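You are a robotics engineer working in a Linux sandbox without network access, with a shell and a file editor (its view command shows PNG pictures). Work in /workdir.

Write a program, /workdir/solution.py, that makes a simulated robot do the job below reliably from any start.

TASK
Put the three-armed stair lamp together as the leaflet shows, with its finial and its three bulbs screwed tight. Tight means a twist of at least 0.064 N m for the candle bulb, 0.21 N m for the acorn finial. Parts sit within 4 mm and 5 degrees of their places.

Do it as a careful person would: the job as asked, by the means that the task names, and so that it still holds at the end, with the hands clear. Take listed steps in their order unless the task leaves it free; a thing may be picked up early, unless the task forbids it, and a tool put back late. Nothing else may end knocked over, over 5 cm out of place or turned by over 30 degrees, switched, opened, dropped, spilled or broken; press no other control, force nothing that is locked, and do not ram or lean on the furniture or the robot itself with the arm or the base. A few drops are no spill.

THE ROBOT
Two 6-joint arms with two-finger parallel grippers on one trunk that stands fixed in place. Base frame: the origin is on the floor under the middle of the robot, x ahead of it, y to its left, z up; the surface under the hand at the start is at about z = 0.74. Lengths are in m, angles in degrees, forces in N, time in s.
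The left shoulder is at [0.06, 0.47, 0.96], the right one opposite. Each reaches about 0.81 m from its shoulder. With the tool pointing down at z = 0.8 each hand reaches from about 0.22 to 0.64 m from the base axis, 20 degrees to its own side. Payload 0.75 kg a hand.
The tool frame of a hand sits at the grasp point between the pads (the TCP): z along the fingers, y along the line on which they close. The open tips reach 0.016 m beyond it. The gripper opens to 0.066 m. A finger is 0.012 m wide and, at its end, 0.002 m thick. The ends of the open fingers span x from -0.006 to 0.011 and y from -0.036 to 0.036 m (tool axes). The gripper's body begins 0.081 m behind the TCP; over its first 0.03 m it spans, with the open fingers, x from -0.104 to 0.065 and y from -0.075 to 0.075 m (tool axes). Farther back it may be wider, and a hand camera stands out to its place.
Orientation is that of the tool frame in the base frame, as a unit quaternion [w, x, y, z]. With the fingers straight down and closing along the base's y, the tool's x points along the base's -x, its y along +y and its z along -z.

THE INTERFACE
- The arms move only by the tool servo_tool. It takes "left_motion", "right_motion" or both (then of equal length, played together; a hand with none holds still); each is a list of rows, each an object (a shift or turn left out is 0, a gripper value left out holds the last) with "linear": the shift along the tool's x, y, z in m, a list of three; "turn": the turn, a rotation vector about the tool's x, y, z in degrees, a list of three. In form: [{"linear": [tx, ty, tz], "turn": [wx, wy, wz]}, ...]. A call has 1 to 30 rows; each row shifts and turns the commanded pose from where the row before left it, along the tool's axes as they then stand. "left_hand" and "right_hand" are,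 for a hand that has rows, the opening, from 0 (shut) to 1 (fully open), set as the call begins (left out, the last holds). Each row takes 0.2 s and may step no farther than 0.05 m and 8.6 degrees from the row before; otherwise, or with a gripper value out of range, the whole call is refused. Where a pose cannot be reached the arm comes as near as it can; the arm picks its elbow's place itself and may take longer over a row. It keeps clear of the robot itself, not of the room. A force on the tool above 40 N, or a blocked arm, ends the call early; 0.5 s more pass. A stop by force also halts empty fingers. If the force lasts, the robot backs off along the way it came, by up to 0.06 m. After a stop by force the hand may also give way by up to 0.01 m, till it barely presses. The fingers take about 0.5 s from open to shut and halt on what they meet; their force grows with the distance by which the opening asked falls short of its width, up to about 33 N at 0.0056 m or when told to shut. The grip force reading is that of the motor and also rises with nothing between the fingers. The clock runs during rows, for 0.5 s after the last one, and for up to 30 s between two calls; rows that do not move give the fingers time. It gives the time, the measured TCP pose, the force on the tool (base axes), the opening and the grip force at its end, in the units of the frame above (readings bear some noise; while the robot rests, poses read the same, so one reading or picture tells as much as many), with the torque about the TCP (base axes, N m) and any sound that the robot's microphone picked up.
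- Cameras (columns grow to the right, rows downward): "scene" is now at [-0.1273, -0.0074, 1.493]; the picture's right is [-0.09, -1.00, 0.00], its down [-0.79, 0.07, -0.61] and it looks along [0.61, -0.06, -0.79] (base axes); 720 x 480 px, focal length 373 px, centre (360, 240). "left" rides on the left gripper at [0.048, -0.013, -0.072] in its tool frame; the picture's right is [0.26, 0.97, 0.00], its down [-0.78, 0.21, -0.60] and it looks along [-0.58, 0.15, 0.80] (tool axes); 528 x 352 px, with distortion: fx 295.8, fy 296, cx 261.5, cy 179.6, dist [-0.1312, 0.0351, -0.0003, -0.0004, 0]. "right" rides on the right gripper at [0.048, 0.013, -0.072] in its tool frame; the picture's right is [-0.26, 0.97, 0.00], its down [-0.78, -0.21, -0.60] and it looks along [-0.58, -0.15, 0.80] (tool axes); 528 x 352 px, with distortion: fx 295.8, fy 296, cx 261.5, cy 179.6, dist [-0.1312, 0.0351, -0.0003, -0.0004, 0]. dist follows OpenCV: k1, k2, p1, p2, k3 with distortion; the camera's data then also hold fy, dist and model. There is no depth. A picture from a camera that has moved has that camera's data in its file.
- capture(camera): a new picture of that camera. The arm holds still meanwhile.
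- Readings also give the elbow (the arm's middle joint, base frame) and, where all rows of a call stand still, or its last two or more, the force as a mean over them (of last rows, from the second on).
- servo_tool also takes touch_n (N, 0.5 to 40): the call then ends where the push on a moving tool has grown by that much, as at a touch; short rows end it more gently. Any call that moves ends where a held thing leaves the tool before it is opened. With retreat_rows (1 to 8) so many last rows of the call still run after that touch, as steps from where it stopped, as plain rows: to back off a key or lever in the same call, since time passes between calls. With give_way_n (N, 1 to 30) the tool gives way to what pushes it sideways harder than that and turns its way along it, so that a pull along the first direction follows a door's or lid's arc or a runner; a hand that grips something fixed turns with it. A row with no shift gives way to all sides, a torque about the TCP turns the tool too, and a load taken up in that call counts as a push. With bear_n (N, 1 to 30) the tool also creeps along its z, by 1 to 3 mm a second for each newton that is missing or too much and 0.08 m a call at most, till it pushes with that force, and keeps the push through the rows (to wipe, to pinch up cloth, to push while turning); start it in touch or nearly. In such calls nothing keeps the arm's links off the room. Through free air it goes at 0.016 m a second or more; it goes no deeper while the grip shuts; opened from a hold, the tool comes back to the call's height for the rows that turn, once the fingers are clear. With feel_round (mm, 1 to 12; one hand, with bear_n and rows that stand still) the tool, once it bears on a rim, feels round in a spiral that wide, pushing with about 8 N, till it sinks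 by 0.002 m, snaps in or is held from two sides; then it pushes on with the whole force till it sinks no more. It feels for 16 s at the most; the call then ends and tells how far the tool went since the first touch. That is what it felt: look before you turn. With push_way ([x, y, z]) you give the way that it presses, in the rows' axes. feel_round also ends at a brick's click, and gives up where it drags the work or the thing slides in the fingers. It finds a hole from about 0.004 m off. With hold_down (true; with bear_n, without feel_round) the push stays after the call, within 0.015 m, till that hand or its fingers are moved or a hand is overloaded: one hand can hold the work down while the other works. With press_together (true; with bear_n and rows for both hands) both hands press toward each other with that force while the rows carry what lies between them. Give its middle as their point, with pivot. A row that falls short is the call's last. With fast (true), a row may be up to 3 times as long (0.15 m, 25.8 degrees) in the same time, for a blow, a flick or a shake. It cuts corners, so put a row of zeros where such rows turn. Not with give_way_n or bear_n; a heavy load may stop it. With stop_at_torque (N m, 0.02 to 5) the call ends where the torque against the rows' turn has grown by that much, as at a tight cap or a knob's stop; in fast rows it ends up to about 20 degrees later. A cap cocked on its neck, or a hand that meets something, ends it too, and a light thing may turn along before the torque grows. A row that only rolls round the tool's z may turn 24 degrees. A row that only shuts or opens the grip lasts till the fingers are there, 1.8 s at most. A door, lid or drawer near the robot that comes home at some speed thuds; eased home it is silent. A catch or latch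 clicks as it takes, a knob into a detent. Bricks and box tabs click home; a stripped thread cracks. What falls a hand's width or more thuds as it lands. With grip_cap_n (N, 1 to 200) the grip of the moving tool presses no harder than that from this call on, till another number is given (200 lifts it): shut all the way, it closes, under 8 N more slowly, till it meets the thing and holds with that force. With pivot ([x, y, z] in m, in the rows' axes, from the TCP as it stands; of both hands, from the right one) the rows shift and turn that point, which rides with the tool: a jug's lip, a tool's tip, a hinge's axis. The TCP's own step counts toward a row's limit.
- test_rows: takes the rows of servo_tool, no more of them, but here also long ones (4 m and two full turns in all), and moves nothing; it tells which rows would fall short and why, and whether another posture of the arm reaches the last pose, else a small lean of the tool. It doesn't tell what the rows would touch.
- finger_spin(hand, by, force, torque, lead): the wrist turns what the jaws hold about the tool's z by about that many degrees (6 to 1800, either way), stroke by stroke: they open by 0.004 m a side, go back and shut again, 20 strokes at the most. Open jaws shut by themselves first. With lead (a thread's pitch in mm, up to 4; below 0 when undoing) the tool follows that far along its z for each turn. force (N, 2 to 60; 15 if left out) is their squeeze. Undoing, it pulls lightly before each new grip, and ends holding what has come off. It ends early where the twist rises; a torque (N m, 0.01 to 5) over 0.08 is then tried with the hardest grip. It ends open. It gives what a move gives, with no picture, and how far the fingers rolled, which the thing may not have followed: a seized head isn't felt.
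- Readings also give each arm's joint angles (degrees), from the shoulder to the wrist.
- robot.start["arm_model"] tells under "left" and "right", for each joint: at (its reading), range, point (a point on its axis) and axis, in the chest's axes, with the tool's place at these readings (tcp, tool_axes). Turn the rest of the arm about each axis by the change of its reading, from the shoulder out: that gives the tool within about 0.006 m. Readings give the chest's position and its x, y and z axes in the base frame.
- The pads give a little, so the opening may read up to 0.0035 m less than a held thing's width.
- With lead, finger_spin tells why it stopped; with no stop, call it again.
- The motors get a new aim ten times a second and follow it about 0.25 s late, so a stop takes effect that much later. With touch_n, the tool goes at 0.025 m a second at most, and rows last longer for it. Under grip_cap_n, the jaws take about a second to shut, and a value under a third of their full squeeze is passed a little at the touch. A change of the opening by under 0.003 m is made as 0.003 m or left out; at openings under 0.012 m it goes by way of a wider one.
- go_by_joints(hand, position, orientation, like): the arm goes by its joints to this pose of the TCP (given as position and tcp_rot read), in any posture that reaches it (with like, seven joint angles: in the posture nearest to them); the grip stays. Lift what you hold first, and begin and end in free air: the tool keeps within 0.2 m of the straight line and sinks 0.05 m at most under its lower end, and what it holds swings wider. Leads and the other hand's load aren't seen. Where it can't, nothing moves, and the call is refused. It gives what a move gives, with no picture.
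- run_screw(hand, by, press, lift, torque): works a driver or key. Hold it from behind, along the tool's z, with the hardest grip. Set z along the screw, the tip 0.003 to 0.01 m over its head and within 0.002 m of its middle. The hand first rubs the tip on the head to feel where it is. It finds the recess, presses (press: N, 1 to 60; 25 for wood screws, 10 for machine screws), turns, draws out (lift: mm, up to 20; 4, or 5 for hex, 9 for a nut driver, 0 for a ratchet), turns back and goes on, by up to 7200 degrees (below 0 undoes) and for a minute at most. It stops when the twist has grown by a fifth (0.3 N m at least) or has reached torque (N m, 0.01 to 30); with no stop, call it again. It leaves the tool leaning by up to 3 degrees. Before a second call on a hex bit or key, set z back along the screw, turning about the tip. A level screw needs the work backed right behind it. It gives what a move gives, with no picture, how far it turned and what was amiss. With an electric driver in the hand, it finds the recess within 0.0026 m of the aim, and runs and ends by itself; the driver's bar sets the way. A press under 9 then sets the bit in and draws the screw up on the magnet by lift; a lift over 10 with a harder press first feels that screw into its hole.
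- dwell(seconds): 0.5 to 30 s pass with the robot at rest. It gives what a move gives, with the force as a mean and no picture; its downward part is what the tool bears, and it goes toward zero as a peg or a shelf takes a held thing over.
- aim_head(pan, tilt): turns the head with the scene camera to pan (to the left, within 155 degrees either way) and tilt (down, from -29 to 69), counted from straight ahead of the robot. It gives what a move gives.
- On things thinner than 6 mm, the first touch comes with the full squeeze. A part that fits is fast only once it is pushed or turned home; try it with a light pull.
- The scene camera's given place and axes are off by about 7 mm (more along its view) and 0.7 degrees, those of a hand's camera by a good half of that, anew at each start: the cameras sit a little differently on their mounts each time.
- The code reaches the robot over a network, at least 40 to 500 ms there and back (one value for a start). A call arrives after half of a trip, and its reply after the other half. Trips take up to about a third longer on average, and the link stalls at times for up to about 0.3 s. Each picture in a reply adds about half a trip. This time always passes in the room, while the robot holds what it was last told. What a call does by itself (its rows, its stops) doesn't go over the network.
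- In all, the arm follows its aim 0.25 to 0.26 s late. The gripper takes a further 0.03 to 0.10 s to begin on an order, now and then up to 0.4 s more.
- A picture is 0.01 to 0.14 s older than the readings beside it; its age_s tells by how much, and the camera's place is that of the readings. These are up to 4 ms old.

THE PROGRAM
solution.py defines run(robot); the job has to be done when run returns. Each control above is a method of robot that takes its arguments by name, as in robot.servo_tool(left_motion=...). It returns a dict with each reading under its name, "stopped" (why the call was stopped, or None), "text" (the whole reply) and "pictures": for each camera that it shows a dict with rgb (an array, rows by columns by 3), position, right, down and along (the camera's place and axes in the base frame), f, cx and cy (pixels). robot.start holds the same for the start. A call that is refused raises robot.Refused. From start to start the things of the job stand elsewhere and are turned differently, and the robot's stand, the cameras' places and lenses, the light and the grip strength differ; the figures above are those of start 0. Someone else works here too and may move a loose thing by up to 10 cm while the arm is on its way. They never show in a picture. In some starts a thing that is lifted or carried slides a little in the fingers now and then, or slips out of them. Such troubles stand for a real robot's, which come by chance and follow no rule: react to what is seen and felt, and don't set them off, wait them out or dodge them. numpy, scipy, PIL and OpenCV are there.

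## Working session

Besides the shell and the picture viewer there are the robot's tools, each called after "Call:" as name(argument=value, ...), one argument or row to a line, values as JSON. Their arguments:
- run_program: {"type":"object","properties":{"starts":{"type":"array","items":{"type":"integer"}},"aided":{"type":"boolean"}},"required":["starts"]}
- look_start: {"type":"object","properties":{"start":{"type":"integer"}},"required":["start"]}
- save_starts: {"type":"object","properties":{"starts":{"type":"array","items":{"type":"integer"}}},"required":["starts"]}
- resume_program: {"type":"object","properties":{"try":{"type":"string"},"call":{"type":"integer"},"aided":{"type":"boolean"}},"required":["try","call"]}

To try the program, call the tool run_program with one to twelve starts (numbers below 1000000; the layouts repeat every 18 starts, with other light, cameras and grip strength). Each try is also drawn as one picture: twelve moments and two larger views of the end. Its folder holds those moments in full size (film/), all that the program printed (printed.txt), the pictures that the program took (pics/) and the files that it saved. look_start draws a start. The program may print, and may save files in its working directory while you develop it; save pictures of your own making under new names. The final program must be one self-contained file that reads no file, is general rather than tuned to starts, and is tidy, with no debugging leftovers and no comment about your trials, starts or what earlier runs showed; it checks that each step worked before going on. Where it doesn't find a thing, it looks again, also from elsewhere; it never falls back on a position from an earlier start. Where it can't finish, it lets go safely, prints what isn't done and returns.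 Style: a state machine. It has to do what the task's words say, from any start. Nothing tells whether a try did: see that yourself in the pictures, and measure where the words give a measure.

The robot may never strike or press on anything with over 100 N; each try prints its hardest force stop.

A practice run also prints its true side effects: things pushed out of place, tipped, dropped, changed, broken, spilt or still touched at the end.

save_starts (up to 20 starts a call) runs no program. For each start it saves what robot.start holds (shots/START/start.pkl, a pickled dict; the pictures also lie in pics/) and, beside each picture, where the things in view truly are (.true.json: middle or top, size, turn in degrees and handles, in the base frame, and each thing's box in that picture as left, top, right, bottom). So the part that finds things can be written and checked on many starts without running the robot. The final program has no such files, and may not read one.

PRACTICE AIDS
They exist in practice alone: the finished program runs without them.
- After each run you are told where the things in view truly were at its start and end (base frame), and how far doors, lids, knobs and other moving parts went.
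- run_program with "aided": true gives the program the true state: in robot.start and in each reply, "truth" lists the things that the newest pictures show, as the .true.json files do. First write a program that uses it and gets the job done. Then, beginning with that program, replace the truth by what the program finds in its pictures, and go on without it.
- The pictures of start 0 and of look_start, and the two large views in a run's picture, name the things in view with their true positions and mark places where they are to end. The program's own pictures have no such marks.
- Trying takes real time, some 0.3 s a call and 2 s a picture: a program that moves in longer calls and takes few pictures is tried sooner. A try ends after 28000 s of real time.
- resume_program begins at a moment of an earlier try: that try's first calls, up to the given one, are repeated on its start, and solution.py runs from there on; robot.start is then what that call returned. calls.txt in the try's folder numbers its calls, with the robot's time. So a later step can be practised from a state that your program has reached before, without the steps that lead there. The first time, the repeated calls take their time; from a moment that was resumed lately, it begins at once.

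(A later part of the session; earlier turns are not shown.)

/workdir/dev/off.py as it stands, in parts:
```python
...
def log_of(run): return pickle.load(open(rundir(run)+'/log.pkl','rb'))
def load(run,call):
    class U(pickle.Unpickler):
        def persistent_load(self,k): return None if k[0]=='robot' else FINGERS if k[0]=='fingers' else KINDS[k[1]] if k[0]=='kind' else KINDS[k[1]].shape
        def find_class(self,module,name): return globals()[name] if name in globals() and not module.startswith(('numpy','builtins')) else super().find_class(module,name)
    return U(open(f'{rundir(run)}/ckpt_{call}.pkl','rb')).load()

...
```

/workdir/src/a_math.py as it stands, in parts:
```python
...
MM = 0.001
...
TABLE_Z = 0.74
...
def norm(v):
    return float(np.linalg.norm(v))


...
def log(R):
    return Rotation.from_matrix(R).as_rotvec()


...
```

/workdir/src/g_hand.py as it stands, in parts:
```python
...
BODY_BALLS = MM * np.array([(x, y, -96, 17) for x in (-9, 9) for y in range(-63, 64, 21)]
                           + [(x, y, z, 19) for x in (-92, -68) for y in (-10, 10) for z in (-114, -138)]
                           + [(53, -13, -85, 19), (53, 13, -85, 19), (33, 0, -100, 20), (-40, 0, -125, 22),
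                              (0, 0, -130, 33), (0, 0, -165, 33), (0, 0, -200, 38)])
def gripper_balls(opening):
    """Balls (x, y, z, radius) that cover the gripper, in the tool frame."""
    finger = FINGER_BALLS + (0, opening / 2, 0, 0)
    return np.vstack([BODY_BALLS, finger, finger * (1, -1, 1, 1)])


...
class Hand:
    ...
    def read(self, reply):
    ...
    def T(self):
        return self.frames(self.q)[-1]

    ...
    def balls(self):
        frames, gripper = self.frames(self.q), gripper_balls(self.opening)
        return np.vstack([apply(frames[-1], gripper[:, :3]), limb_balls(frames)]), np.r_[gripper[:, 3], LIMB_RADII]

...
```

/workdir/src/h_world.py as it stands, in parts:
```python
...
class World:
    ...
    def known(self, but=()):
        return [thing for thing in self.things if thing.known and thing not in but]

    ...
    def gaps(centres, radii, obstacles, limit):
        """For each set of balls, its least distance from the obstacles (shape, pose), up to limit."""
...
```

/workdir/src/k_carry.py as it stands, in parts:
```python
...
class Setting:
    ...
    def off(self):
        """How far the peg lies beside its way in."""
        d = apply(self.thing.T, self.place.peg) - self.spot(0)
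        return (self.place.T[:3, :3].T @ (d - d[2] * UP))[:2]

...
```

```bash
cd /workdir && cat >> tmp/t2.py <<'E'
for j,cols in ((1,[1,2,3]),(2,[2,3]),(4,[3])):
    c=np.linalg.lstsq(F[:,cols],b[:,j],rcond=None)[0]; print(j,c,np.std(b[:,j]-F[:,cols]@c))
E
python3 tmp/t2.py 2>&1 | tail -3;  python3 dev/lg.py 026_start86 309 330 -c | cut -c1-200; python3 dev/aims.py 026_start86 312 330 | cut -c1-200;  rm -f tmp/a.png; python3 dev/ov.py 026_start86 "list(range(312,330))" 2 1
```

```text
1 [4.03 1.11 0.92] 0.21883484505941733
2 [2.23 0.6 ] 0.29315823778447236
4 [1.5] 0.25881852805962435
309 > capture scene
309 STATE choose_job
309 STATE take
309 take arm 9 left pitch 25.0 yaw 180.0 cost 5.76 [ 28.54  51.85  83.47  99.69  24.21 -48.74]
310 > servo_tool left rows3 {'left_hand': 0.41818181818181815, 'grip_cap_n': 200} t495 p[483.9 103.  835.3] F[ 0.1  0.5 -1.5] M[-0.03 -0.06  0.01] w28.1 g0 
311 > go_by_joints left rows0 {} t497 p[491.6  64.1 880.1] F[ 4.2 -2.4 -0.8] M[ 0.03 -0.04 -0.04] w28.1 g0 
312 > go_by_joints left rows0 {} t499 p[570.  143.7 793. ] F[ 0.7 -1.   1.9] M[-0.01  0.06 -0.02] w28.1 g0 
313 > capture left
314 > servo_tool left rows3 {} t501 p[567.5 122.2 779.3] F[-2.5  1.7  1.4] M[-0.03 -0.04 -0.05] w28.1 g0 
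315 > capture left
316 > servo_tool left rows6 {} t503 p[570.2 106.  765.3] F[-3.7  3.5  4. ] M[ 0.02 -0.01 -0.09] w27.9 g0 
317 > servo_tool left rows4 {} t504 p[571.2 105.4 766.4] F[-1.8  2.3 10.7] M[1.18 0.68 0.1 ] w28.1 g0 
317 TROUBLE the left hand has run into something
317 STATE recover
318 > dwell right rows0 {'seconds': 0.5} t506 p[ 317.6 -447.8 1059.4] F[-1.3  1.2  0.3] M[0.05 0.   0.03] w65.9 g0 
319 > servo_tool left rows3 {'left_hand': 0.41818181818181815, 'grip_cap_n': 200} t507 p[571.1 105.3 766.5] F[0.8 1.1 9.5] M[0.88 0.43 0.02] w28.1 g0 
320 > servo_tool left rows7 {} t509 p[570.4 146.4 792. ] F[ 3.4 -1.8 -3.1] M[ 0.03 -0.04  0.03] w28.1 g0 
320 STATE choose_job
320 STATE take
320 take arm 9 left pitch 25.0 yaw 180.0 cost 5.89 [ 28.43  51.96  83.14  98.15  24.31 -47.22]
321 > servo_tool left rows3 {'left_hand': 0.41818181818181815, 'grip_cap_n': 200} t513 p[570.2 146.6 792.5] F[ 2.7 -1.1 -2.7] M[ 0.05 -0.01  0.02] w28.1 g0 
322 > go_by_joints left rows0 {} t514 p[569.1 142.3 792.8] F[-0.3  1.  -2.9] M[-0.02 -0.04 -0.02] w28.1 g0 
323 > capture left
324 > servo_tool left rows3 {} t516 p[567.6 123.1 780.4] F[-3.3  2.1  2. ] M[-0.06  0.06 -0.06] w28.1 g0 
325 > capture left
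326 > servo_tool left rows6 {} t519 p[570.5 104.3 765.2] F[-4.5  2.6  2.1] M[-0.01 -0.01 -0.05] w27.9 g0 
327 > servo_tool left rows3 {} t520 p[570.3 104.3 765.2] F[ 2.5 -0.2 -0.6] M[-0.01 -0.01 -0.03] w27.9 g0 
328 > servo_tool left rows3 {} t521 p[569.  104.3 765.1] F[ 4.3 -1.6 -1.8] M[-0.05 -0.02 -0.03] w27.9 g0 
329 > servo_tool left rows3 {} t522 p[568.4 102.2 766. ] F[-0.6  3.   7.9] M[0.75 0.38 0.  ] w28.1 g0 
329 TROUBLE the left hand has run into something
329 STATE recover
330 > dwell right rows0 {'seconds': 0.5} t524 p[ 317.6 -447.8 1059.5] F[0.  0.7 0. ] M[ 0.03 -0.01 -0.02] w65.9 g0 
312 go  0 dq [ -7.66   4.04  18.91  50.19 -28.47] daim [ -7.51   5.48  19.12  49.8  -28.74] q-aim [ 0.06  0.59 -0.02 -0.42  0.32] tau [ 0.3 -1.3 -0.9  0.2  0.2]
314 se  3 dq [ 2.6   2.7  -2.87  0.52 -2.19] daim [ 2.78  2.79 -3.77  0.51 -1.84] q-aim [-0.12  0.5   0.88 -0.41 -0.03] tau [ 0.1 -0.4  0.5 -0.1  0.2]
316 se  6 dq [ 1.56  3.3  -3.69  0.55 -1.11] daim [ 1.97  3.38 -3.67  0.92 -1.23] q-aim [-0.53  0.41  0.86 -0.78  0.08] tau [-0.3 -1.5  0.2 -0.1  0.3]
317 se  4 dq [ 0.1   0.    0.47  4.03 -0.  ] daim [ 0.46  0.07  1.48  3.83 -0.04] q-aim [-0.89  0.35 -0.15 -0.58  0.12] tau [-0.6 -5.  -1.7  0.  -0. ]
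319 se  3 dq [ 0.01 -0.01  0.03  0.1   0.  ] daim [ 0.  0.  0.  0. -0.] q-aim [-0.87  0.33 -0.12 -0.48  0.12] tau [-0.9 -5.2 -2.6  0.2 -0. ]
320 se  7 dq [-4.54 -5.97  6.59 -3.4   3.47] daim [-5.4  -7.7   6.43 -3.36  3.48] q-aim [-0.    2.06  0.03 -0.52  0.11] tau [-0.2  1.2 -0.3  0.  -0.4]
321 se  3 dq [-0.03 -0.09  0.09 -0.01  0.06] daim [-0.  0. -0. -0.  0.] q-aim [-0.03  1.97  0.13 -0.52  0.17] tau [-0.3  1.1 -0.   0.  -0.4]
322 go  0 dq [ 0.54  0.01 -0.83 -3.29 -0.63] daim [ 0.81 -0.12 -1.59 -3.67 -0.53] q-aim [-0.3   2.09  0.89 -0.14  0.07] tau [-0.4  1.8  1.2 -0.2 -0.3]
324 se  3 dq [ 2.12  2.68 -2.62  1.7  -1.3 ] daim [ 1.96  4.36 -2.95  1.33 -1.26] q-aim [-0.14  0.41  1.21  0.22  0.04] tau [ 0.1 -0.5  0.6 -0.1  0.4]
326 se  6 dq [ 1.85  3.61 -4.28 -0.36 -1.43] daim [ 2.12  3.53 -3.93  0.35 -1.53] q-aim [-0.41  0.49  0.86 -0.49  0.14] tau [ 0.4 -0.3  1.  -0.2  0.4]
327 se  3 dq [ 0.11 -0.11 -0.05 -0.95 -0.41] daim [ 0.33 -1.6   0.93 -1.2  -0.31] q-aim [-0.62  1.98 -0.11 -0.24  0.05] tau [-0.8 -0.1 -0.6  0.1 -0.3]
328 se  3 dq [ 0.12 -0.19  0.39  0.5  -0.19] daim [ 0.3  -0.11  0.29  0.66 -0.2 ] q-aim [-0.81  1.9  -0.01 -0.4   0.05] tau [-0.7  0.2 -0.9  0.2 -0.4]
329 se  3 dq [0.26 0.   0.68 4.94 0.12] daim [0.24 1.59 0.84 5.61 0.22] q-aim [-0.79  0.31 -0.17 -1.08 -0.05] tau [-1.3 -3.8 -1.4  0.  -0.2]
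['313 left', '315 left', '323 left', '325 left']
```

```bash
cd /workdir && rm -f tmp/a.png; python3 dev/ov.py 026_start85 "[219,223,227,231,237,245]" 3 0.8; python3 dev/brief.py 026_start85 | cut -c1-200 | head -28; python3 - <<'E'
exec(open('/workdir/dev/off.py').read())
L=log_of('026_start85')
for c in range(1,260):
    if L['calls'][c-1][0]=='capture' and L['calls'][c-1][1]['camera']=='scene': print(c,[(t['centre'],t['tilt']) for t in L['calls'][c-1][2].get('truth',[]) if 'arm' in t.get('name','')])
E
```

```text
['219 left', '223 left', '227 left', '231 left', '237 left', '245 left']

== 026_start85 1212 [survey 22]
57 site [340. 110.] cost 15.15 False ['shade', 'arm', 'cover']
57 shade 4 r p8 y60 c0.02 ->None(555,-215) c0.02 relT  lean 0/0
91 site [340. 110.] cost 9.65 False ['arm', 'cover']
91 cover 10 r p22 y75 c0.43 ->None(675,-275) c0.18 relT  lean 0/0
125 site [340. 110.] cost 7.15 False ['arm']
125 arm 8 l p5 y180 c0.08 ->arm holder(541,393) c0.69 relT [-0.65 -1.55 0.51] lean 2/47
156 site [340. 110.] cost 4.65 False []
156 foot 3 l p30 y345 c0.36 !!174 the left hand was stopped: stopped in row 7 (left hand): the h
180 site [384.72 115.83] cost 7.77 True ['bulb']
180 bulb 11 r p-52 y180 c2.22 ->bulb holder(439,-271) c1.23 relT [-0.1 -1.38 -0.05] lean 0/0
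213 site [384.56 116.39] cost 2.23 True []
213 arm 7 l p25 y180 c0.41 !!219 the arm is not where it was
223 site [384.56 116.39] cost 2.21 True []
223 arm 8 l p-35 y0 c1.02 !!227 the arm is not where it was
231 site [384.56 116.38] cost 2.21 True []
231 arm 9 l p25 y180 c2.29 !!239 the fingers did not close on the arm as they should
245 site [384.35 116.29] cost 2.16 True []
245 arm 7 l p-68 y270 c0.5 ->None(378,607) c0.52 relT  lean 56/57
274 site [384.39 116.33] cost 2.26 True []
274 arm 7 l p25 y180 c5.05 ->foot(317,31) c3.33 relF [-1.07 0.03 12.75] lean 1/2
311 arm 7 l p-35 y0 c1.19 push [1.63 0.78 1.77]
327 arm 9 l p-45 y240 c0.89 ->None(340,252) c0.93 relT  lean 56/57
355 arm 9 l p20 y180 c4.45 ->foot(344,217) c4.5 relT [-0.09 1.04 11.06] lean 4/2
387 arm 9 l p20 y180 c1.51 push [1.79 -4.5 0.99]
402 arm 8 l p-38 y120 c0.47 ->None(372,613) c0.68 relT  lean 56/57
430 arm 8 l p25 y180 c4.1 ->foot(492,101) c4.29 relT [-0.26 0.75 14.14] lean 4/2
4 [([0.561, 0.499, 0.779], 0), ([0.352, 0.285, 0.771], 0), ([0.521, 0.279, 0.779], 1), ([0.503, 0.386, 0.757], 0)]
24 [([0.561, 0.499, 0.779], 0), ([0.352, 0.285, 0.771], 0), ([0.521, 0.279, 0.779], 1), ([0.503, 0.386, 0.757], 0)]
91 [([0.561, 0.499, 0.779], 0), ([0.352, 0.285, 0.771], 0), ([0.521, 0.279, 0.779], 1), ([0.503, 0.386, 0.757], 0)]
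125 [([0.561, 0.499, 0.779], 0), ([0.352, 0.285, 0.771], 0), ([0.521, 0.279, 0.779], 1), ([0.503, 0.386, 0.757], 0)]
156 [([0.59, 0.508, 0.759], 57), ([0.528, 0.366, 0.776], 47), ([0.521, 0.279, 0.779], 1), ([0.503, 0.386, 0.757], 0)]
213 [([0.59, 0.508, 0.759], 57), ([0.528, 0.366, 0.776], 47), ([0.521, 0.279, 0.779], 1), ([0.503, 0.386, 0.757], 0)]
```

View /workdir/tmp/a.png

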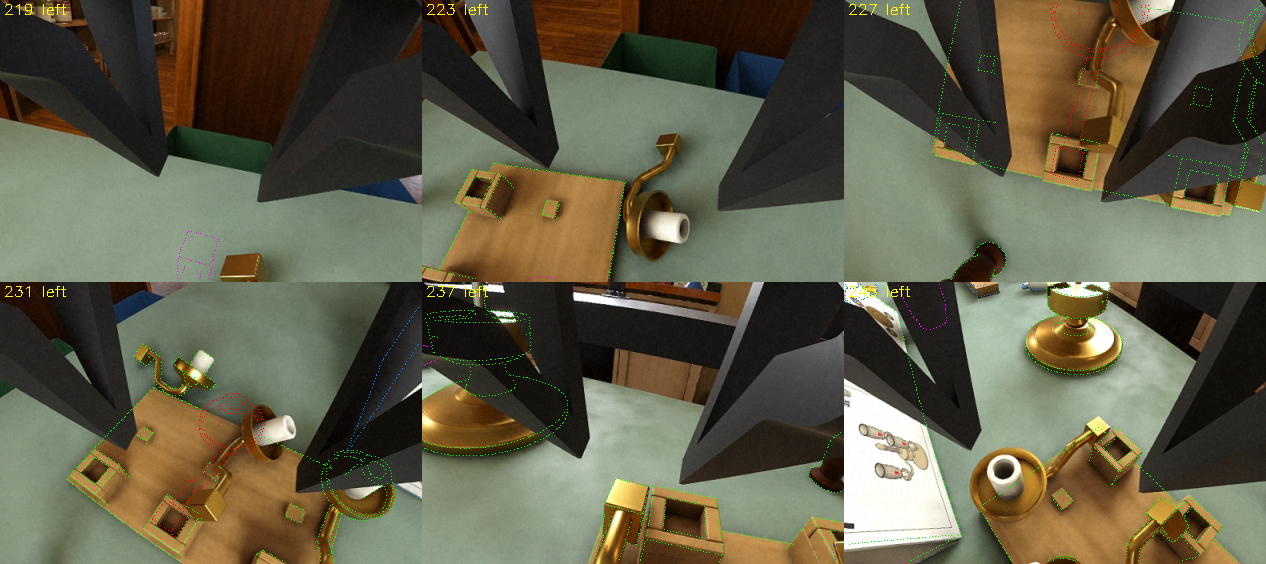

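```bash
cd /workdir && python3 dev/lg.py 026_start85 136 157 -f | grep -v 'fit \(foot\|cover\|column\|bulb\|shade\|leaf\|finial\)' | cut -c1-200; python3 - <<'E'
exec(open('/workdir/dev/off.py').read())
L=log_of('026_start85')
for c in range(126,160):
    if L['calls'][c-1][0]=='capture': print(c,[(t['centre'],t['tilt']) for t in L['calls'][c-1][2].get('truth',[]) if 'arm' in t.get('name','')])
E
```

```text
136 grip 15.3 15.6
138   fit arm holder#1 s0.75 n494 [-0.2 -0.1 -0.1 -0.1  0.2  0.4] sig [0.1 0.2 0.2 0.9 0.7 0.7]
138   fit arm#9 s0.93 n75 [-0.2 -0.1  0.1 -0.6 -0.2  0.5] sig [0.3 0.2 0.2 0.4 0.4 0.5]
138   fit arm#7 s0.78 n44 [ 0.  -0.  -0.1  0.3  0.  -0.2] sig [0.3 0.3 0.3 0.6 0.5 0.5]
138   fit arm#8 s0.78 n107 [-0.  -0.  -0.   0.2  0.   0.6] sig [0.1 0.1 0.1 0.3 0.4 0.6]
138 in hand [ 0.   -0.15 -0.    0.28  0.05  0.27] sag [ 0.02  0.77  0.85 -0.29 -0.14  0.42]
138 STATE set_down
138 put arm on arm holder [541.41 392.72 814.99] cost 0.69 [  11.49   28.82  102.1     3.48   55.16 -165.42]
141   fit arm#9 s0.86 n121 [-0.7  0.6  0.7 -1.  -1.  -0.3] sig [0.3 0.3 0.3 1.2 1.  1.1]
141   fit arm holder#1 s0.72 n466 [-0.2  0.1  0.   0.4  0.4 -0.3] sig [0.2 0.2 0.2 0.5 0.6 0.6]
141   fit arm#8 s0.72 n105 [ 0.  -0.  -0.   0.  -0.1  0.4] sig [0.1 0.1 0.1 0.3 0.2 0.5]
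141   seen [ 1.29  1.24 39.72] virtual [-0.62  1.03 40.06] tilt [ 0.01 -0.62 -0.19] F [-4.17  0.32 -0.51] e 0.8
143   fit arm#9 s0.88 n71 [-0.5  0.5  0.2  0.1  0.1 -0.2] sig [0.3 0.3 0.2 0.5 0.5 0.5]
143   fit arm holder#1 s0.70 n509 [-0.   0.1 -0.1  0.2  0.1 -0.1] sig [0.1 0.1 0.1 0.4 0.4 0.4]
143   fit arm#8 s0.70 n104 [ 0.  -0.  -0.   0.1 -0.   0.3] sig [0.1 0.1 0.1 0.2 0.2 0.4]
143   seen [ 0.06  0.1  17.7 ] virtual [-1.   -0.24 17.97] tilt [-0.21 -0.17 -0.3 ] F [ 0.49 -0.97 -0.08] e 0.3
146   hover [0.4  0.49 7.92] virtual [0.01 0.49 7.93] tilt [-0.13  0.06 -0.73] F [0.36 0.05 0.92] e 0.2
147   pressed [-0.02  0.04  2.65] virtual [-0.12 -0.01  2.  ] tilt [-0.17 -0.12 -0.7 ] F [ 0.15 -0.22  0.41] e 0.1
148   fit arm holder#1 s0.67 n499 [-0.2  0.1  0.  -0.3 -0.2 -0.6] sig [0.1 0.1 0.1 0.5 0.4 0.4]
148   fit arm#8 s0.77 n105 [-0.  -0.   0.  -0.   0.3  0.1] sig [0.1 0.1 0.1 0.2 0.1 0.4]
148   seen [0.07 0.28 2.46] virtual [0.14 0.13 2.36] tilt [-0.27 -0.24 -0.77] F [ 0.15 -0.22  0.41] e 0.1
149   pressed [-0.52 -0.15 -0.69] virtual [ 0.13 -0.01 -3.  ] tilt [-0.1  -0.13 -0.61] F [-1.35  1.96  3.54] e 0.8
150   fit arm holder#1 s0.69 n475 [-0.1 -0.   0.  -0.1 -0.1 -0.1] sig [0.1 0.1 0.1 0.3 0.3 0.3]
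150   fit arm#8 s0.75 n97 [ 0.  -0.   0.   0.   0.2  0.1] sig [0.1 0.1 0.1 0.2 0.1 0.4]
150   seen [-0.17  0.01 -0.85] virtual [ 0.16  0.06 -2.92] tilt [-0.22 -0.21 -0.67] F [-1.35  1.96  3.54] e 0.8
150 STATE let_go
155   fit arm holder#1 s0.73 n478 [-0.   0.   0.1 -0.   0.1 -0. ] sig [0.1 0.2 0.1 0.8 0.6 0.5]
155   fit arm#9 s0.87 n131 [-0.6  0.2 -0.2 -0.  -0.3 -0.1] sig [0.3 0.2 0.2 0.4 0.4 0.4]
155   fit arm#8 s0.64 n95 [ 1.1 -0.5 -1.1 -0.   0.3  1.4] sig [1.5 1.5 1.5 1.5 1.5 1.6]
155 released True [-0.65 -1.55  0.51] 2.42 [([0.528, 0.366, 0.776], 6.0, 47, [0.718, 0.835])]
156   fit arm holder#1 s0.67 n120 [-0.  -0.  -0.5 -0.2 -0.  -0. ] sig [0.1 0.1 0.1 0.6 0.3 0.7]
156   fit arm#9 s0.69 n44 [ 0.  -0.1  0.4  0.1 -0.4 -0.1] sig [0.3 0.2 0.2 0.6 0.3 0.7]
156   fit arm#8 s0.52 n19 [-0.2 -0.1  0.3 -0.1  0.5  0.1] sig [1.  1.1 0.7 0.8 0.7 1.4]
156 STATE choose_job
156 site [340. 110.] cost 4.65 False []
156 STATE take
156 take foot 3 left pitch 30.0 yaw 345.0 cost 0.36 [ 43.58  30.37  93.1  -20.12  28.22  33.32]
130 [([0.561, 0.499, 0.779], 0), ([0.352, 0.285, 0.771], 0), ([0.521, 0.279, 0.779], 1), ([0.503, 0.386, 0.757], 0)]
132 [([0.561, 0.499, 0.779], 0), ([0.352, 0.285, 0.771], 0), ([0.521, 0.279, 0.779], 1), ([0.503, 0.386, 0.757], 0)]
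138 [([0.561, 0.499, 0.779], 0), ([0.351, 0.287, 0.81], 0), ([0.521, 0.279, 0.779], 1), ([0.503, 0.386, 0.757], 0)]
141 [([0.561, 0.499, 0.779], 0), ([0.508, 0.388, 0.825], 2), ([0.521, 0.279, 0.779], 1), ([0.503, 0.386, 0.757], 0)]
143 [([0.561, 0.499, 0.779], 0), ([0.507, 0.386, 0.803], 3), ([0.521, 0.279, 0.779], 1), ([0.503, 0.386, 0.757], 0)]
148 [([0.561, 0.499, 0.779], 0), ([0.507, 0.386, 0.787], 3), ([0.521, 0.279, 0.779], 1), ([0.503, 0.386, 0.757], 0)]
150 [([0.596, 0.502, 0.767], 74), ([0.507, 0.386, 0.785], 1), ([0.521, 0.279, 0.779], 1), ([0.503, 0.386, 0.757], 0)]
155 [([0.59, 0.508, 0.759], 57), ([0.528, 0.366, 0.776], 47), ([0.521, 0.279, 0.779], 1), ([0.503, 0.386, 0.757], 0)]
156 [([0.59, 0.508, 0.759], 57), ([0.528, 0.366, 0.776], 47), ([0.521, 0.279, 0.779], 1), ([0.503, 0.386, 0.757], 0)]
```

```bash
cd /workdir && cat > tmp/t1.py <<'E'
exec(open('/workdir/dev/off.py').read())
job=load('026_start86',320); w=job.world; h=w.hands[0]; L=log_of('026_start86')
for c in (316,317,326,329,340):
    h.read(L['calls'][c-1][2]); cen,rad=h.balls()
    low=cen[:,2]-rad-TABLE_Z; k=np.argmin(low[:len(BODY_BALLS)])
    print(c,'table',low[k]/MM,gripper_balls(h.opening)[k]/MM,(cen[k]-h.T[:3,3])/MM,[(t.kind.name,round(w.gaps(cen[None,:len(BODY_BALLS)],rad[:len(BODY_BALLS)],[(t.shape,t.T)],.05)[0]/MM,1)) for t in w.known() if w.gaps(cen[None,:len(BODY_BALLS)],rad[:len(BODY_BALLS)],[(t.shape,t.T)],.05)[0]<.04])
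print(h.T)
E
python3 tmp/t1.py
```

```text
316 table 15.560326022284077 [  9.  63. -96.  17.] [-46.92 104.93   7.4 ] [('leaflet', np.float64(35.1)), ('arm holder', np.float64(4.6)), ('arm', np.float64(16.7))]
317 table 14.730523427967656 [  9.  63. -96.  17.] [-48.02 104.56   5.23] [('leaflet', np.float64(36.1)), ('arm holder', np.float64(4.0)), ('arm', np.float64(15.8))]
326 table 15.59003122621616 [  9.  63. -96.  17.] [-46.38 105.15   7.61] [('leaflet', np.float64(34.0)), ('arm holder', np.float64(4.9)), ('arm', np.float64(15.9))]
329 table 14.996100488790297 [  9.  63. -96.  17.] [-47.58 104.72   5.97] [('leaflet', np.float64(36.9)), ('arm holder', np.float64(5.3)), ('arm', np.float64(13.5))]
340 table 17.713755692468357 [  9.  63. -96.  17.] [-47.01 104.69   9.78] [('leaflet', np.float64(34.7)), ('arm holder', np.float64(7.7)), ('arm', np.float64(15.1))]
[[-0.93 -0.05  0.37  0.56]
 [-0.31  0.65 -0.69  0.09]
 [-0.21 -0.76 -0.62  0.76]
 [ 0.    0.    0.    1.  ]]
```

```bash
cd /workdir && cat dev/sub.py; cat build.sh; cat exp/main.py; grep -n "JOINT_LOW\|within_limits\|SAG\|\.sag" src/*.py | cut -c1-150; cat dev/virtall.sh; sed -n 1,163p src/a_math.py | grep -n "^def \|\"\"\""
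```

```text
def sub(path, old, new):
    s=open('/workdir/'+path).read(); assert s.count(old)==1, (path, old, s.count(old)); open('/workdir/'+path,'w').write(s.replace(old,new))
def cut(path, start, end, new):
    s=open('/workdir/'+path).read(); assert s.count(start)==1, (path, start, s.count(start)); i=s.index(start); j=s.index(end,i+1) if end else len(s)
    open('/workdir/'+path,'w').write(s[:i]+new+s[j:])
#!/bin/bash
# build.sh [main.py]: development build; without argument the final program (dev-only lines dropped)
cd /workdir
if [ -n "$1" ]; then cat src/*.py dev/rec.py dev/aid.py "$@" > solution.py; else cat src/*.py | grep -vE '^\s*(say|note_fit|self\.say)\(' > solution.py; fi
python3 -m py_compile solution.py && rm -rf __pycache__


_choose = Assembly.choose_job


def choose_job(self):
    if not any(t.doubtful or not t.known for t in self.parts):
        checkpoint(self, self.world)
    return _choose(self)


Assembly.choose_job = choose_job
Assembly.MOST_SETBACKS = 8


def main(robot):
    job = restore(robot) if RESUME else Assembly(robot)
    job.run(job.choose_job if RESUME else job.get_ready)


def run(robot):
    dev_run(robot, main)
src/b_arm.py:6:JOINT_LOW = np.array([-168, -98, 22, -165, -99, -168]) * DEG
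src/b_arm.py:57:def within_limits(q):
src/b_arm.py:58:    return np.all((q > JOINT_LOW) & (q < JOINT_HIGH), -1)
src/g_hand.py:5:SAG = np.array([0.0, 0.9, 0.5, 0.0, 0.1, 0.0]) * DEG
src/g_hand.py:70:        self.sag, self.slack, self.aim = SAG, np.zeros(6), self.q - SAG
src/g_hand.py:126:        return self.aim + self.sag - self.slack
src/g_hand.py:130:        return q - self.sag + np.clip(self.slack + 40 * (q - self.rest), -friction(q), friction(q))
src/g_hand.py:137:        self.sag = np.clip(self.q + self.slack - self.aim, SAG - 3 * DEG, SAG + 3 * DEG)
src/g_hand.py:151:        self.sag = self.sag + 2.3 * (friction(q) - friction(self.q))
src/g_hand.py:255:        aim = self.q - self.sag
src/h_world.py:250:                if within_limits(higher):
src/h_world.py:276:            q = np.clip(base + self.rng.normal(0, (12, 8, 8, 12, 12, 30)) * DEG, JOINT_LOW, JOINT_HIGH)
src/j_plan.py:93:    return np.where(within_limits(q) & (np.abs(q[..., 4]) > 12 * DEG), cost, np.inf)
src/k_carry.py:86:        say('in hand', untwist(self.relation @ self.thing.local) / ([DEG] * 3 + [MM] * 3), 'sag', self.hand.sag / DEG)
src/k_carry.py:91:        sag, height = hand.sag, hand.T[2, 3]
src/k_carry.py:102:        hand.sag = sag
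src/k_carry.py:113:            if room > 15 * MM or 4 * MM < room < before + 2 * MM or not within_limits(hand.posture_near(higher, hand.q)):
src/k_carry.py:408:        if not within_limits(q) or self.world.clearance(hand, q[None], hand.opening,
cd /workdir; (python3 dev/virt.py 0 1 2 3 4 5 6 7 8 > tmp/v1.txt 2>&1 & python3 dev/virt.py 9 10 11 12 13 14 15 16 17 > tmp/v2.txt 2>&1; wait); cat tmp/v1.txt tmp/v2.txt | sed -E 's/ (sha|cov|col)[lr]-?[0-9]+:[0-3]\+[0-3]( |$)/ /g; s/ (sha|cov|col)[lr]-?[0-9]+:[0-3]\+[0-3]( |$)/ /g; s/ (arm|bul|fin)[lr]-?[0-9]+:[0-3]\+[0-3] / . /g;s/ (arm|bul|fin)[lr]-?[0-9]+:[0-3]\+[0-3] / . /g; s/:[0-3]\+[0-3]>/>/g' | cut -c1-420
16:    """A step did not go as planned."""
20:    """The robot would not do as asked; nothing has moved."""
25:def unit(v):
30:def norm(v):
34:def wrap(angle):
38:def exp(turn):
42:def log(R):
46:def pose(R=None, p=(0, 0, 0)):
54:def shift(x=0.0, y=0.0, z=0.0):
58:def spin(axis, angle):
59:    """Pose (or stack of poses) turned about the axis 0, 1 or 2."""
67:def rx(angle):
71:def ry(angle):
75:def rz(angle):
79:def inv(T):
87:def apply(T, points):
94:def moved(T, by):
98:def turned(T, turn, about):
99:    """T turned by a rotation vector about a point, both in the outer frame."""
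104:def swing(a, b):
105:    """The shortest rotation vector that takes direction a to direction b."""
113:def along(direction, origin=(0, 0, 0)):
114:    """A pose whose z axis has this direction."""
118:def twist(x):
119:    """Pose of a small step: three turns, then three shifts."""
123:def untwist(T):
127:def adjoint(T):
128:    """Takes a small step in the frame T to the same step in the outer frame."""
135:def blend(A, B, part):
140:def gap(A, B):
141:    """Distance and angle between two poses."""
145:def lean(T):
149:def heading(v):
153:def nearest_rotation(M):
158:def from_reading(position, quaternion):
162:def from_picture(picture):
```

```bash
cd /workdir && cat dev/rec.py dev/aid.py | head -120; python3 - <<'E'
import pickle,glob,collections,numpy as np
L=pickle.load(open('/workdir/runs/026_start81/log.pkl','rb'))
print([n for n in L['notes'] if n[0]=='fit'][300])
E
```

```text
# ---- development recorder
import pickle as _pickle


class Recorder:
    def __init__(self, robot):
        self._robot, self.start, self.Refused, self.calls = robot, robot.start, robot.Refused, []

    def __getattr__(self, name):
        def call(**kw):
            try:
                reply = getattr(self._robot, name)(**kw)
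            except self.Refused as error:
                self.calls.append((name, kw, str(error)))
                raise
            kept = dict(reply)
            if kept.get('pictures'):
                kept['pictures'] = {c: {**p, 'rgb': None} for c, p in kept['pictures'].items()}
            self.calls.append((name, kw, kept))
            return reply
        return call

    def save(self, **more):
        _pickle.dump(dict(start=self.start, calls=self.calls, **more), open('log.pkl', 'wb'))


# ---- development aids
NAMES = {'lamp foot': 'foot', 'lamp arm': 'arm', 'fluted shade': 'shade', 'hub cover': 'cover', 'turned column': 'column',
         'candle bulb': 'bulb', 'acorn finial': 'finial', 'bulb holder': 'bulb holder', 'arm holder': 'arm holder',
         'leaflet': 'leaflet'}
NOTES = []


def say(*words):
    NOTES.append(('say', len(REC.calls), ' '.join(str(np.round(w, 2)) if isinstance(w, (float, np.ndarray)) else str(w) for w in words)))


def note_fit(self, view, thing, fit):
    if fit is not None:
        J = thing.against(view.camera)
        c = adjoint(inv(thing.level_frame) @ thing.T)
        NOTES.append(('fit', len(REC.calls), self.things.index(thing), thing.kind.name, fit.support, fit.edges, c @ fit.step,
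                      np.sqrt(np.diag(c @ J @ self.belief.P @ J.T @ c.T)), inv(view.T) @ fit.T))


_look = World.look


def _look_noted(self, hand=None, first=()):
    view = _look(self, hand, first)
    NOTES.append(('look', len(REC.calls), hand.name if hand else 'scene', view.T.copy(),
                  [(i, t.kind.name, t.T.copy(), view.outcome.get(t, '-')) for i, t in enumerate(self.things) if t.known],
                  [(h.T.copy(), h.opening, h.offset.value.copy()) for h in self.hands]))
    return view


World.look = _look_noted


def dev_run(robot, main):
    global REC
    import traceback
    np.set_printoptions(precision=2, suppress=True, linewidth=200)
    REC = Recorder(robot)
    try:
        main(REC)
    except Exception:
        say(traceback.format_exc())
        print(traceback.format_exc().splitlines()[-1][:200])
    finally:
        REC.save(notes=NOTES)


def _fake_module():
    import sys, types
    m = types.ModuleType(__name__); m.__dict__.update(globals()); sys.modules[__name__] = m


def checkpoint(obj, w):
    import pickle, io
    _fake_module()
    names = {id(w.robot): ('robot', ''), id(w.open_fingers): ('fingers', '')}
    for k, kind in w.kinds.items():
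        names[id(kind)], names[id(kind.shape)] = ('kind', k), ('shape', k)
    class P(pickle.Pickler):
        def persistent_id(self, o): return names.get(id(o))
    with open(f'ckpt_{len(REC.calls) + RESUMED_AT}.pkl', 'wb') as f:
        P(f).dump(obj)


RESUMED_AT, RESUME = 0, None


def restore(robot):
    import pickle, io, base64, zlib
    _fake_module()
    kinds, fingers = catalogue(), Shape(finger_solids())
    class U(pickle.Unpickler):
        def persistent_load(self, k):
            return robot if k[0] == 'robot' else fingers if k[0] == 'fingers' else kinds[k[1]] if k[0] == 'kind' else kinds[k[1]].shape
        def find_class(self, module, name):
            return globals()[name] if name in globals() and not module.startswith(('numpy', 'builtins')) else super().find_class(module, name)
    return U(io.BytesIO(zlib.decompress(base64.b64decode(RESUME)))).load()


def truth_near(thing):
    t = next((c[2]['truth'] for c in REC.calls[::-1] if c[0] == 'capture' and 'truth' in c[2]), [])
    return [(x['centre'], x['yaw'], x['tilt'], x['foot_top_z']) for x in t if NAMES.get(x['name']) == thing.kind.name and norm(x['centre'] - thing.middle) < .04]


def force(hand):
    return next(np.array(c[2][hand.name + '_contact_force']) for c in REC.calls[::-1] if c[0] != 'capture')


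def _setting_say(self, what):
    say(' ', what, np.r_[self.off, self.height] / MM, 'virtual', (self.place.T[:3, :3].T @ (apply(self.hand.frames(self.hand.rest)[-1], self.peg) - self.spot(0))) / MM,
        'tilt', log(self.spin.T @ (inv(self.place.T) @ self.thing.T)[:3, :3]) / DEG, 'F', self.place.T[:3, :3].T @ force(self.hand), 'e', round(self.hand.effort, 1))

('fit', 270, 1, 'arm holder', 0.6414917138072815, 121, array([ 3.76716164e-05, -6.19477971e-05, -1.57066170e-03, -7.88205042e-05,
        3.25445741e-04,  5.68201383e-05]), array([0.00173477, 0.00259226, 0.00145851, 0.00062831, 0.00029791,
       0.00077514]), array([[ 0.96368105,  0.26700337, -0.00529525, -0.33879716],
       [ 0.20159976, -0.74034142, -0.64128942,  0.04180266],
       [-0.17514673,  0.61693094, -0.76728081,  0.95027559],
       [ 0.        ,  0.        ,  0.        ,  1.        ]]))
```

```bash
cd /workdir && cat > dev/sup.py <<'E'
# sup.py 'RUN*': distribution of fit support for near things
import pickle,glob,collections,numpy as np,sys
S=collections.defaultdict(list)
for d in sorted(glob.glob('/workdir/runs/'+sys.argv[1])):
    L=pickle.load(open(d+'/log.pkl','rb')); best={}
    for n in L['notes']:
        if n[0]=='fit' and np.linalg.norm(n[8][:3,3])<.19 and n[5]>80: S[n[3]].append(n[4])
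for k,v in S.items(): print(k,len(v),np.percentile(v,[1,3,10,25,50,75]).round(2))
E
python3 dev/sup.py '026*'
```

```text
arm 915 [0.35 0.52 0.63 0.68 0.73 0.78]
cover 212 [0.67 0.71 0.74 0.78 0.82 0.86]
arm holder 71 [0.65 0.67 0.67 0.69 0.72 0.76]
bulb 466 [0.56 0.63 0.76 0.84 0.89 0.91]
bulb holder 36 [0.86 0.89 0.91 0.93 0.94 0.96]
finial 232 [0.41 0.44 0.63 0.73 0.78 0.82]
foot 84 [0.8  0.81 0.83 0.87 0.9  0.92]
column 213 [0.44 0.57 0.65 0.68 0.72 0.76]
shade 307 [0.39 0.51 0.56 0.59 0.63 0.71]
leaflet 3 [1. 1. 1. 1. 1. 1.]
```

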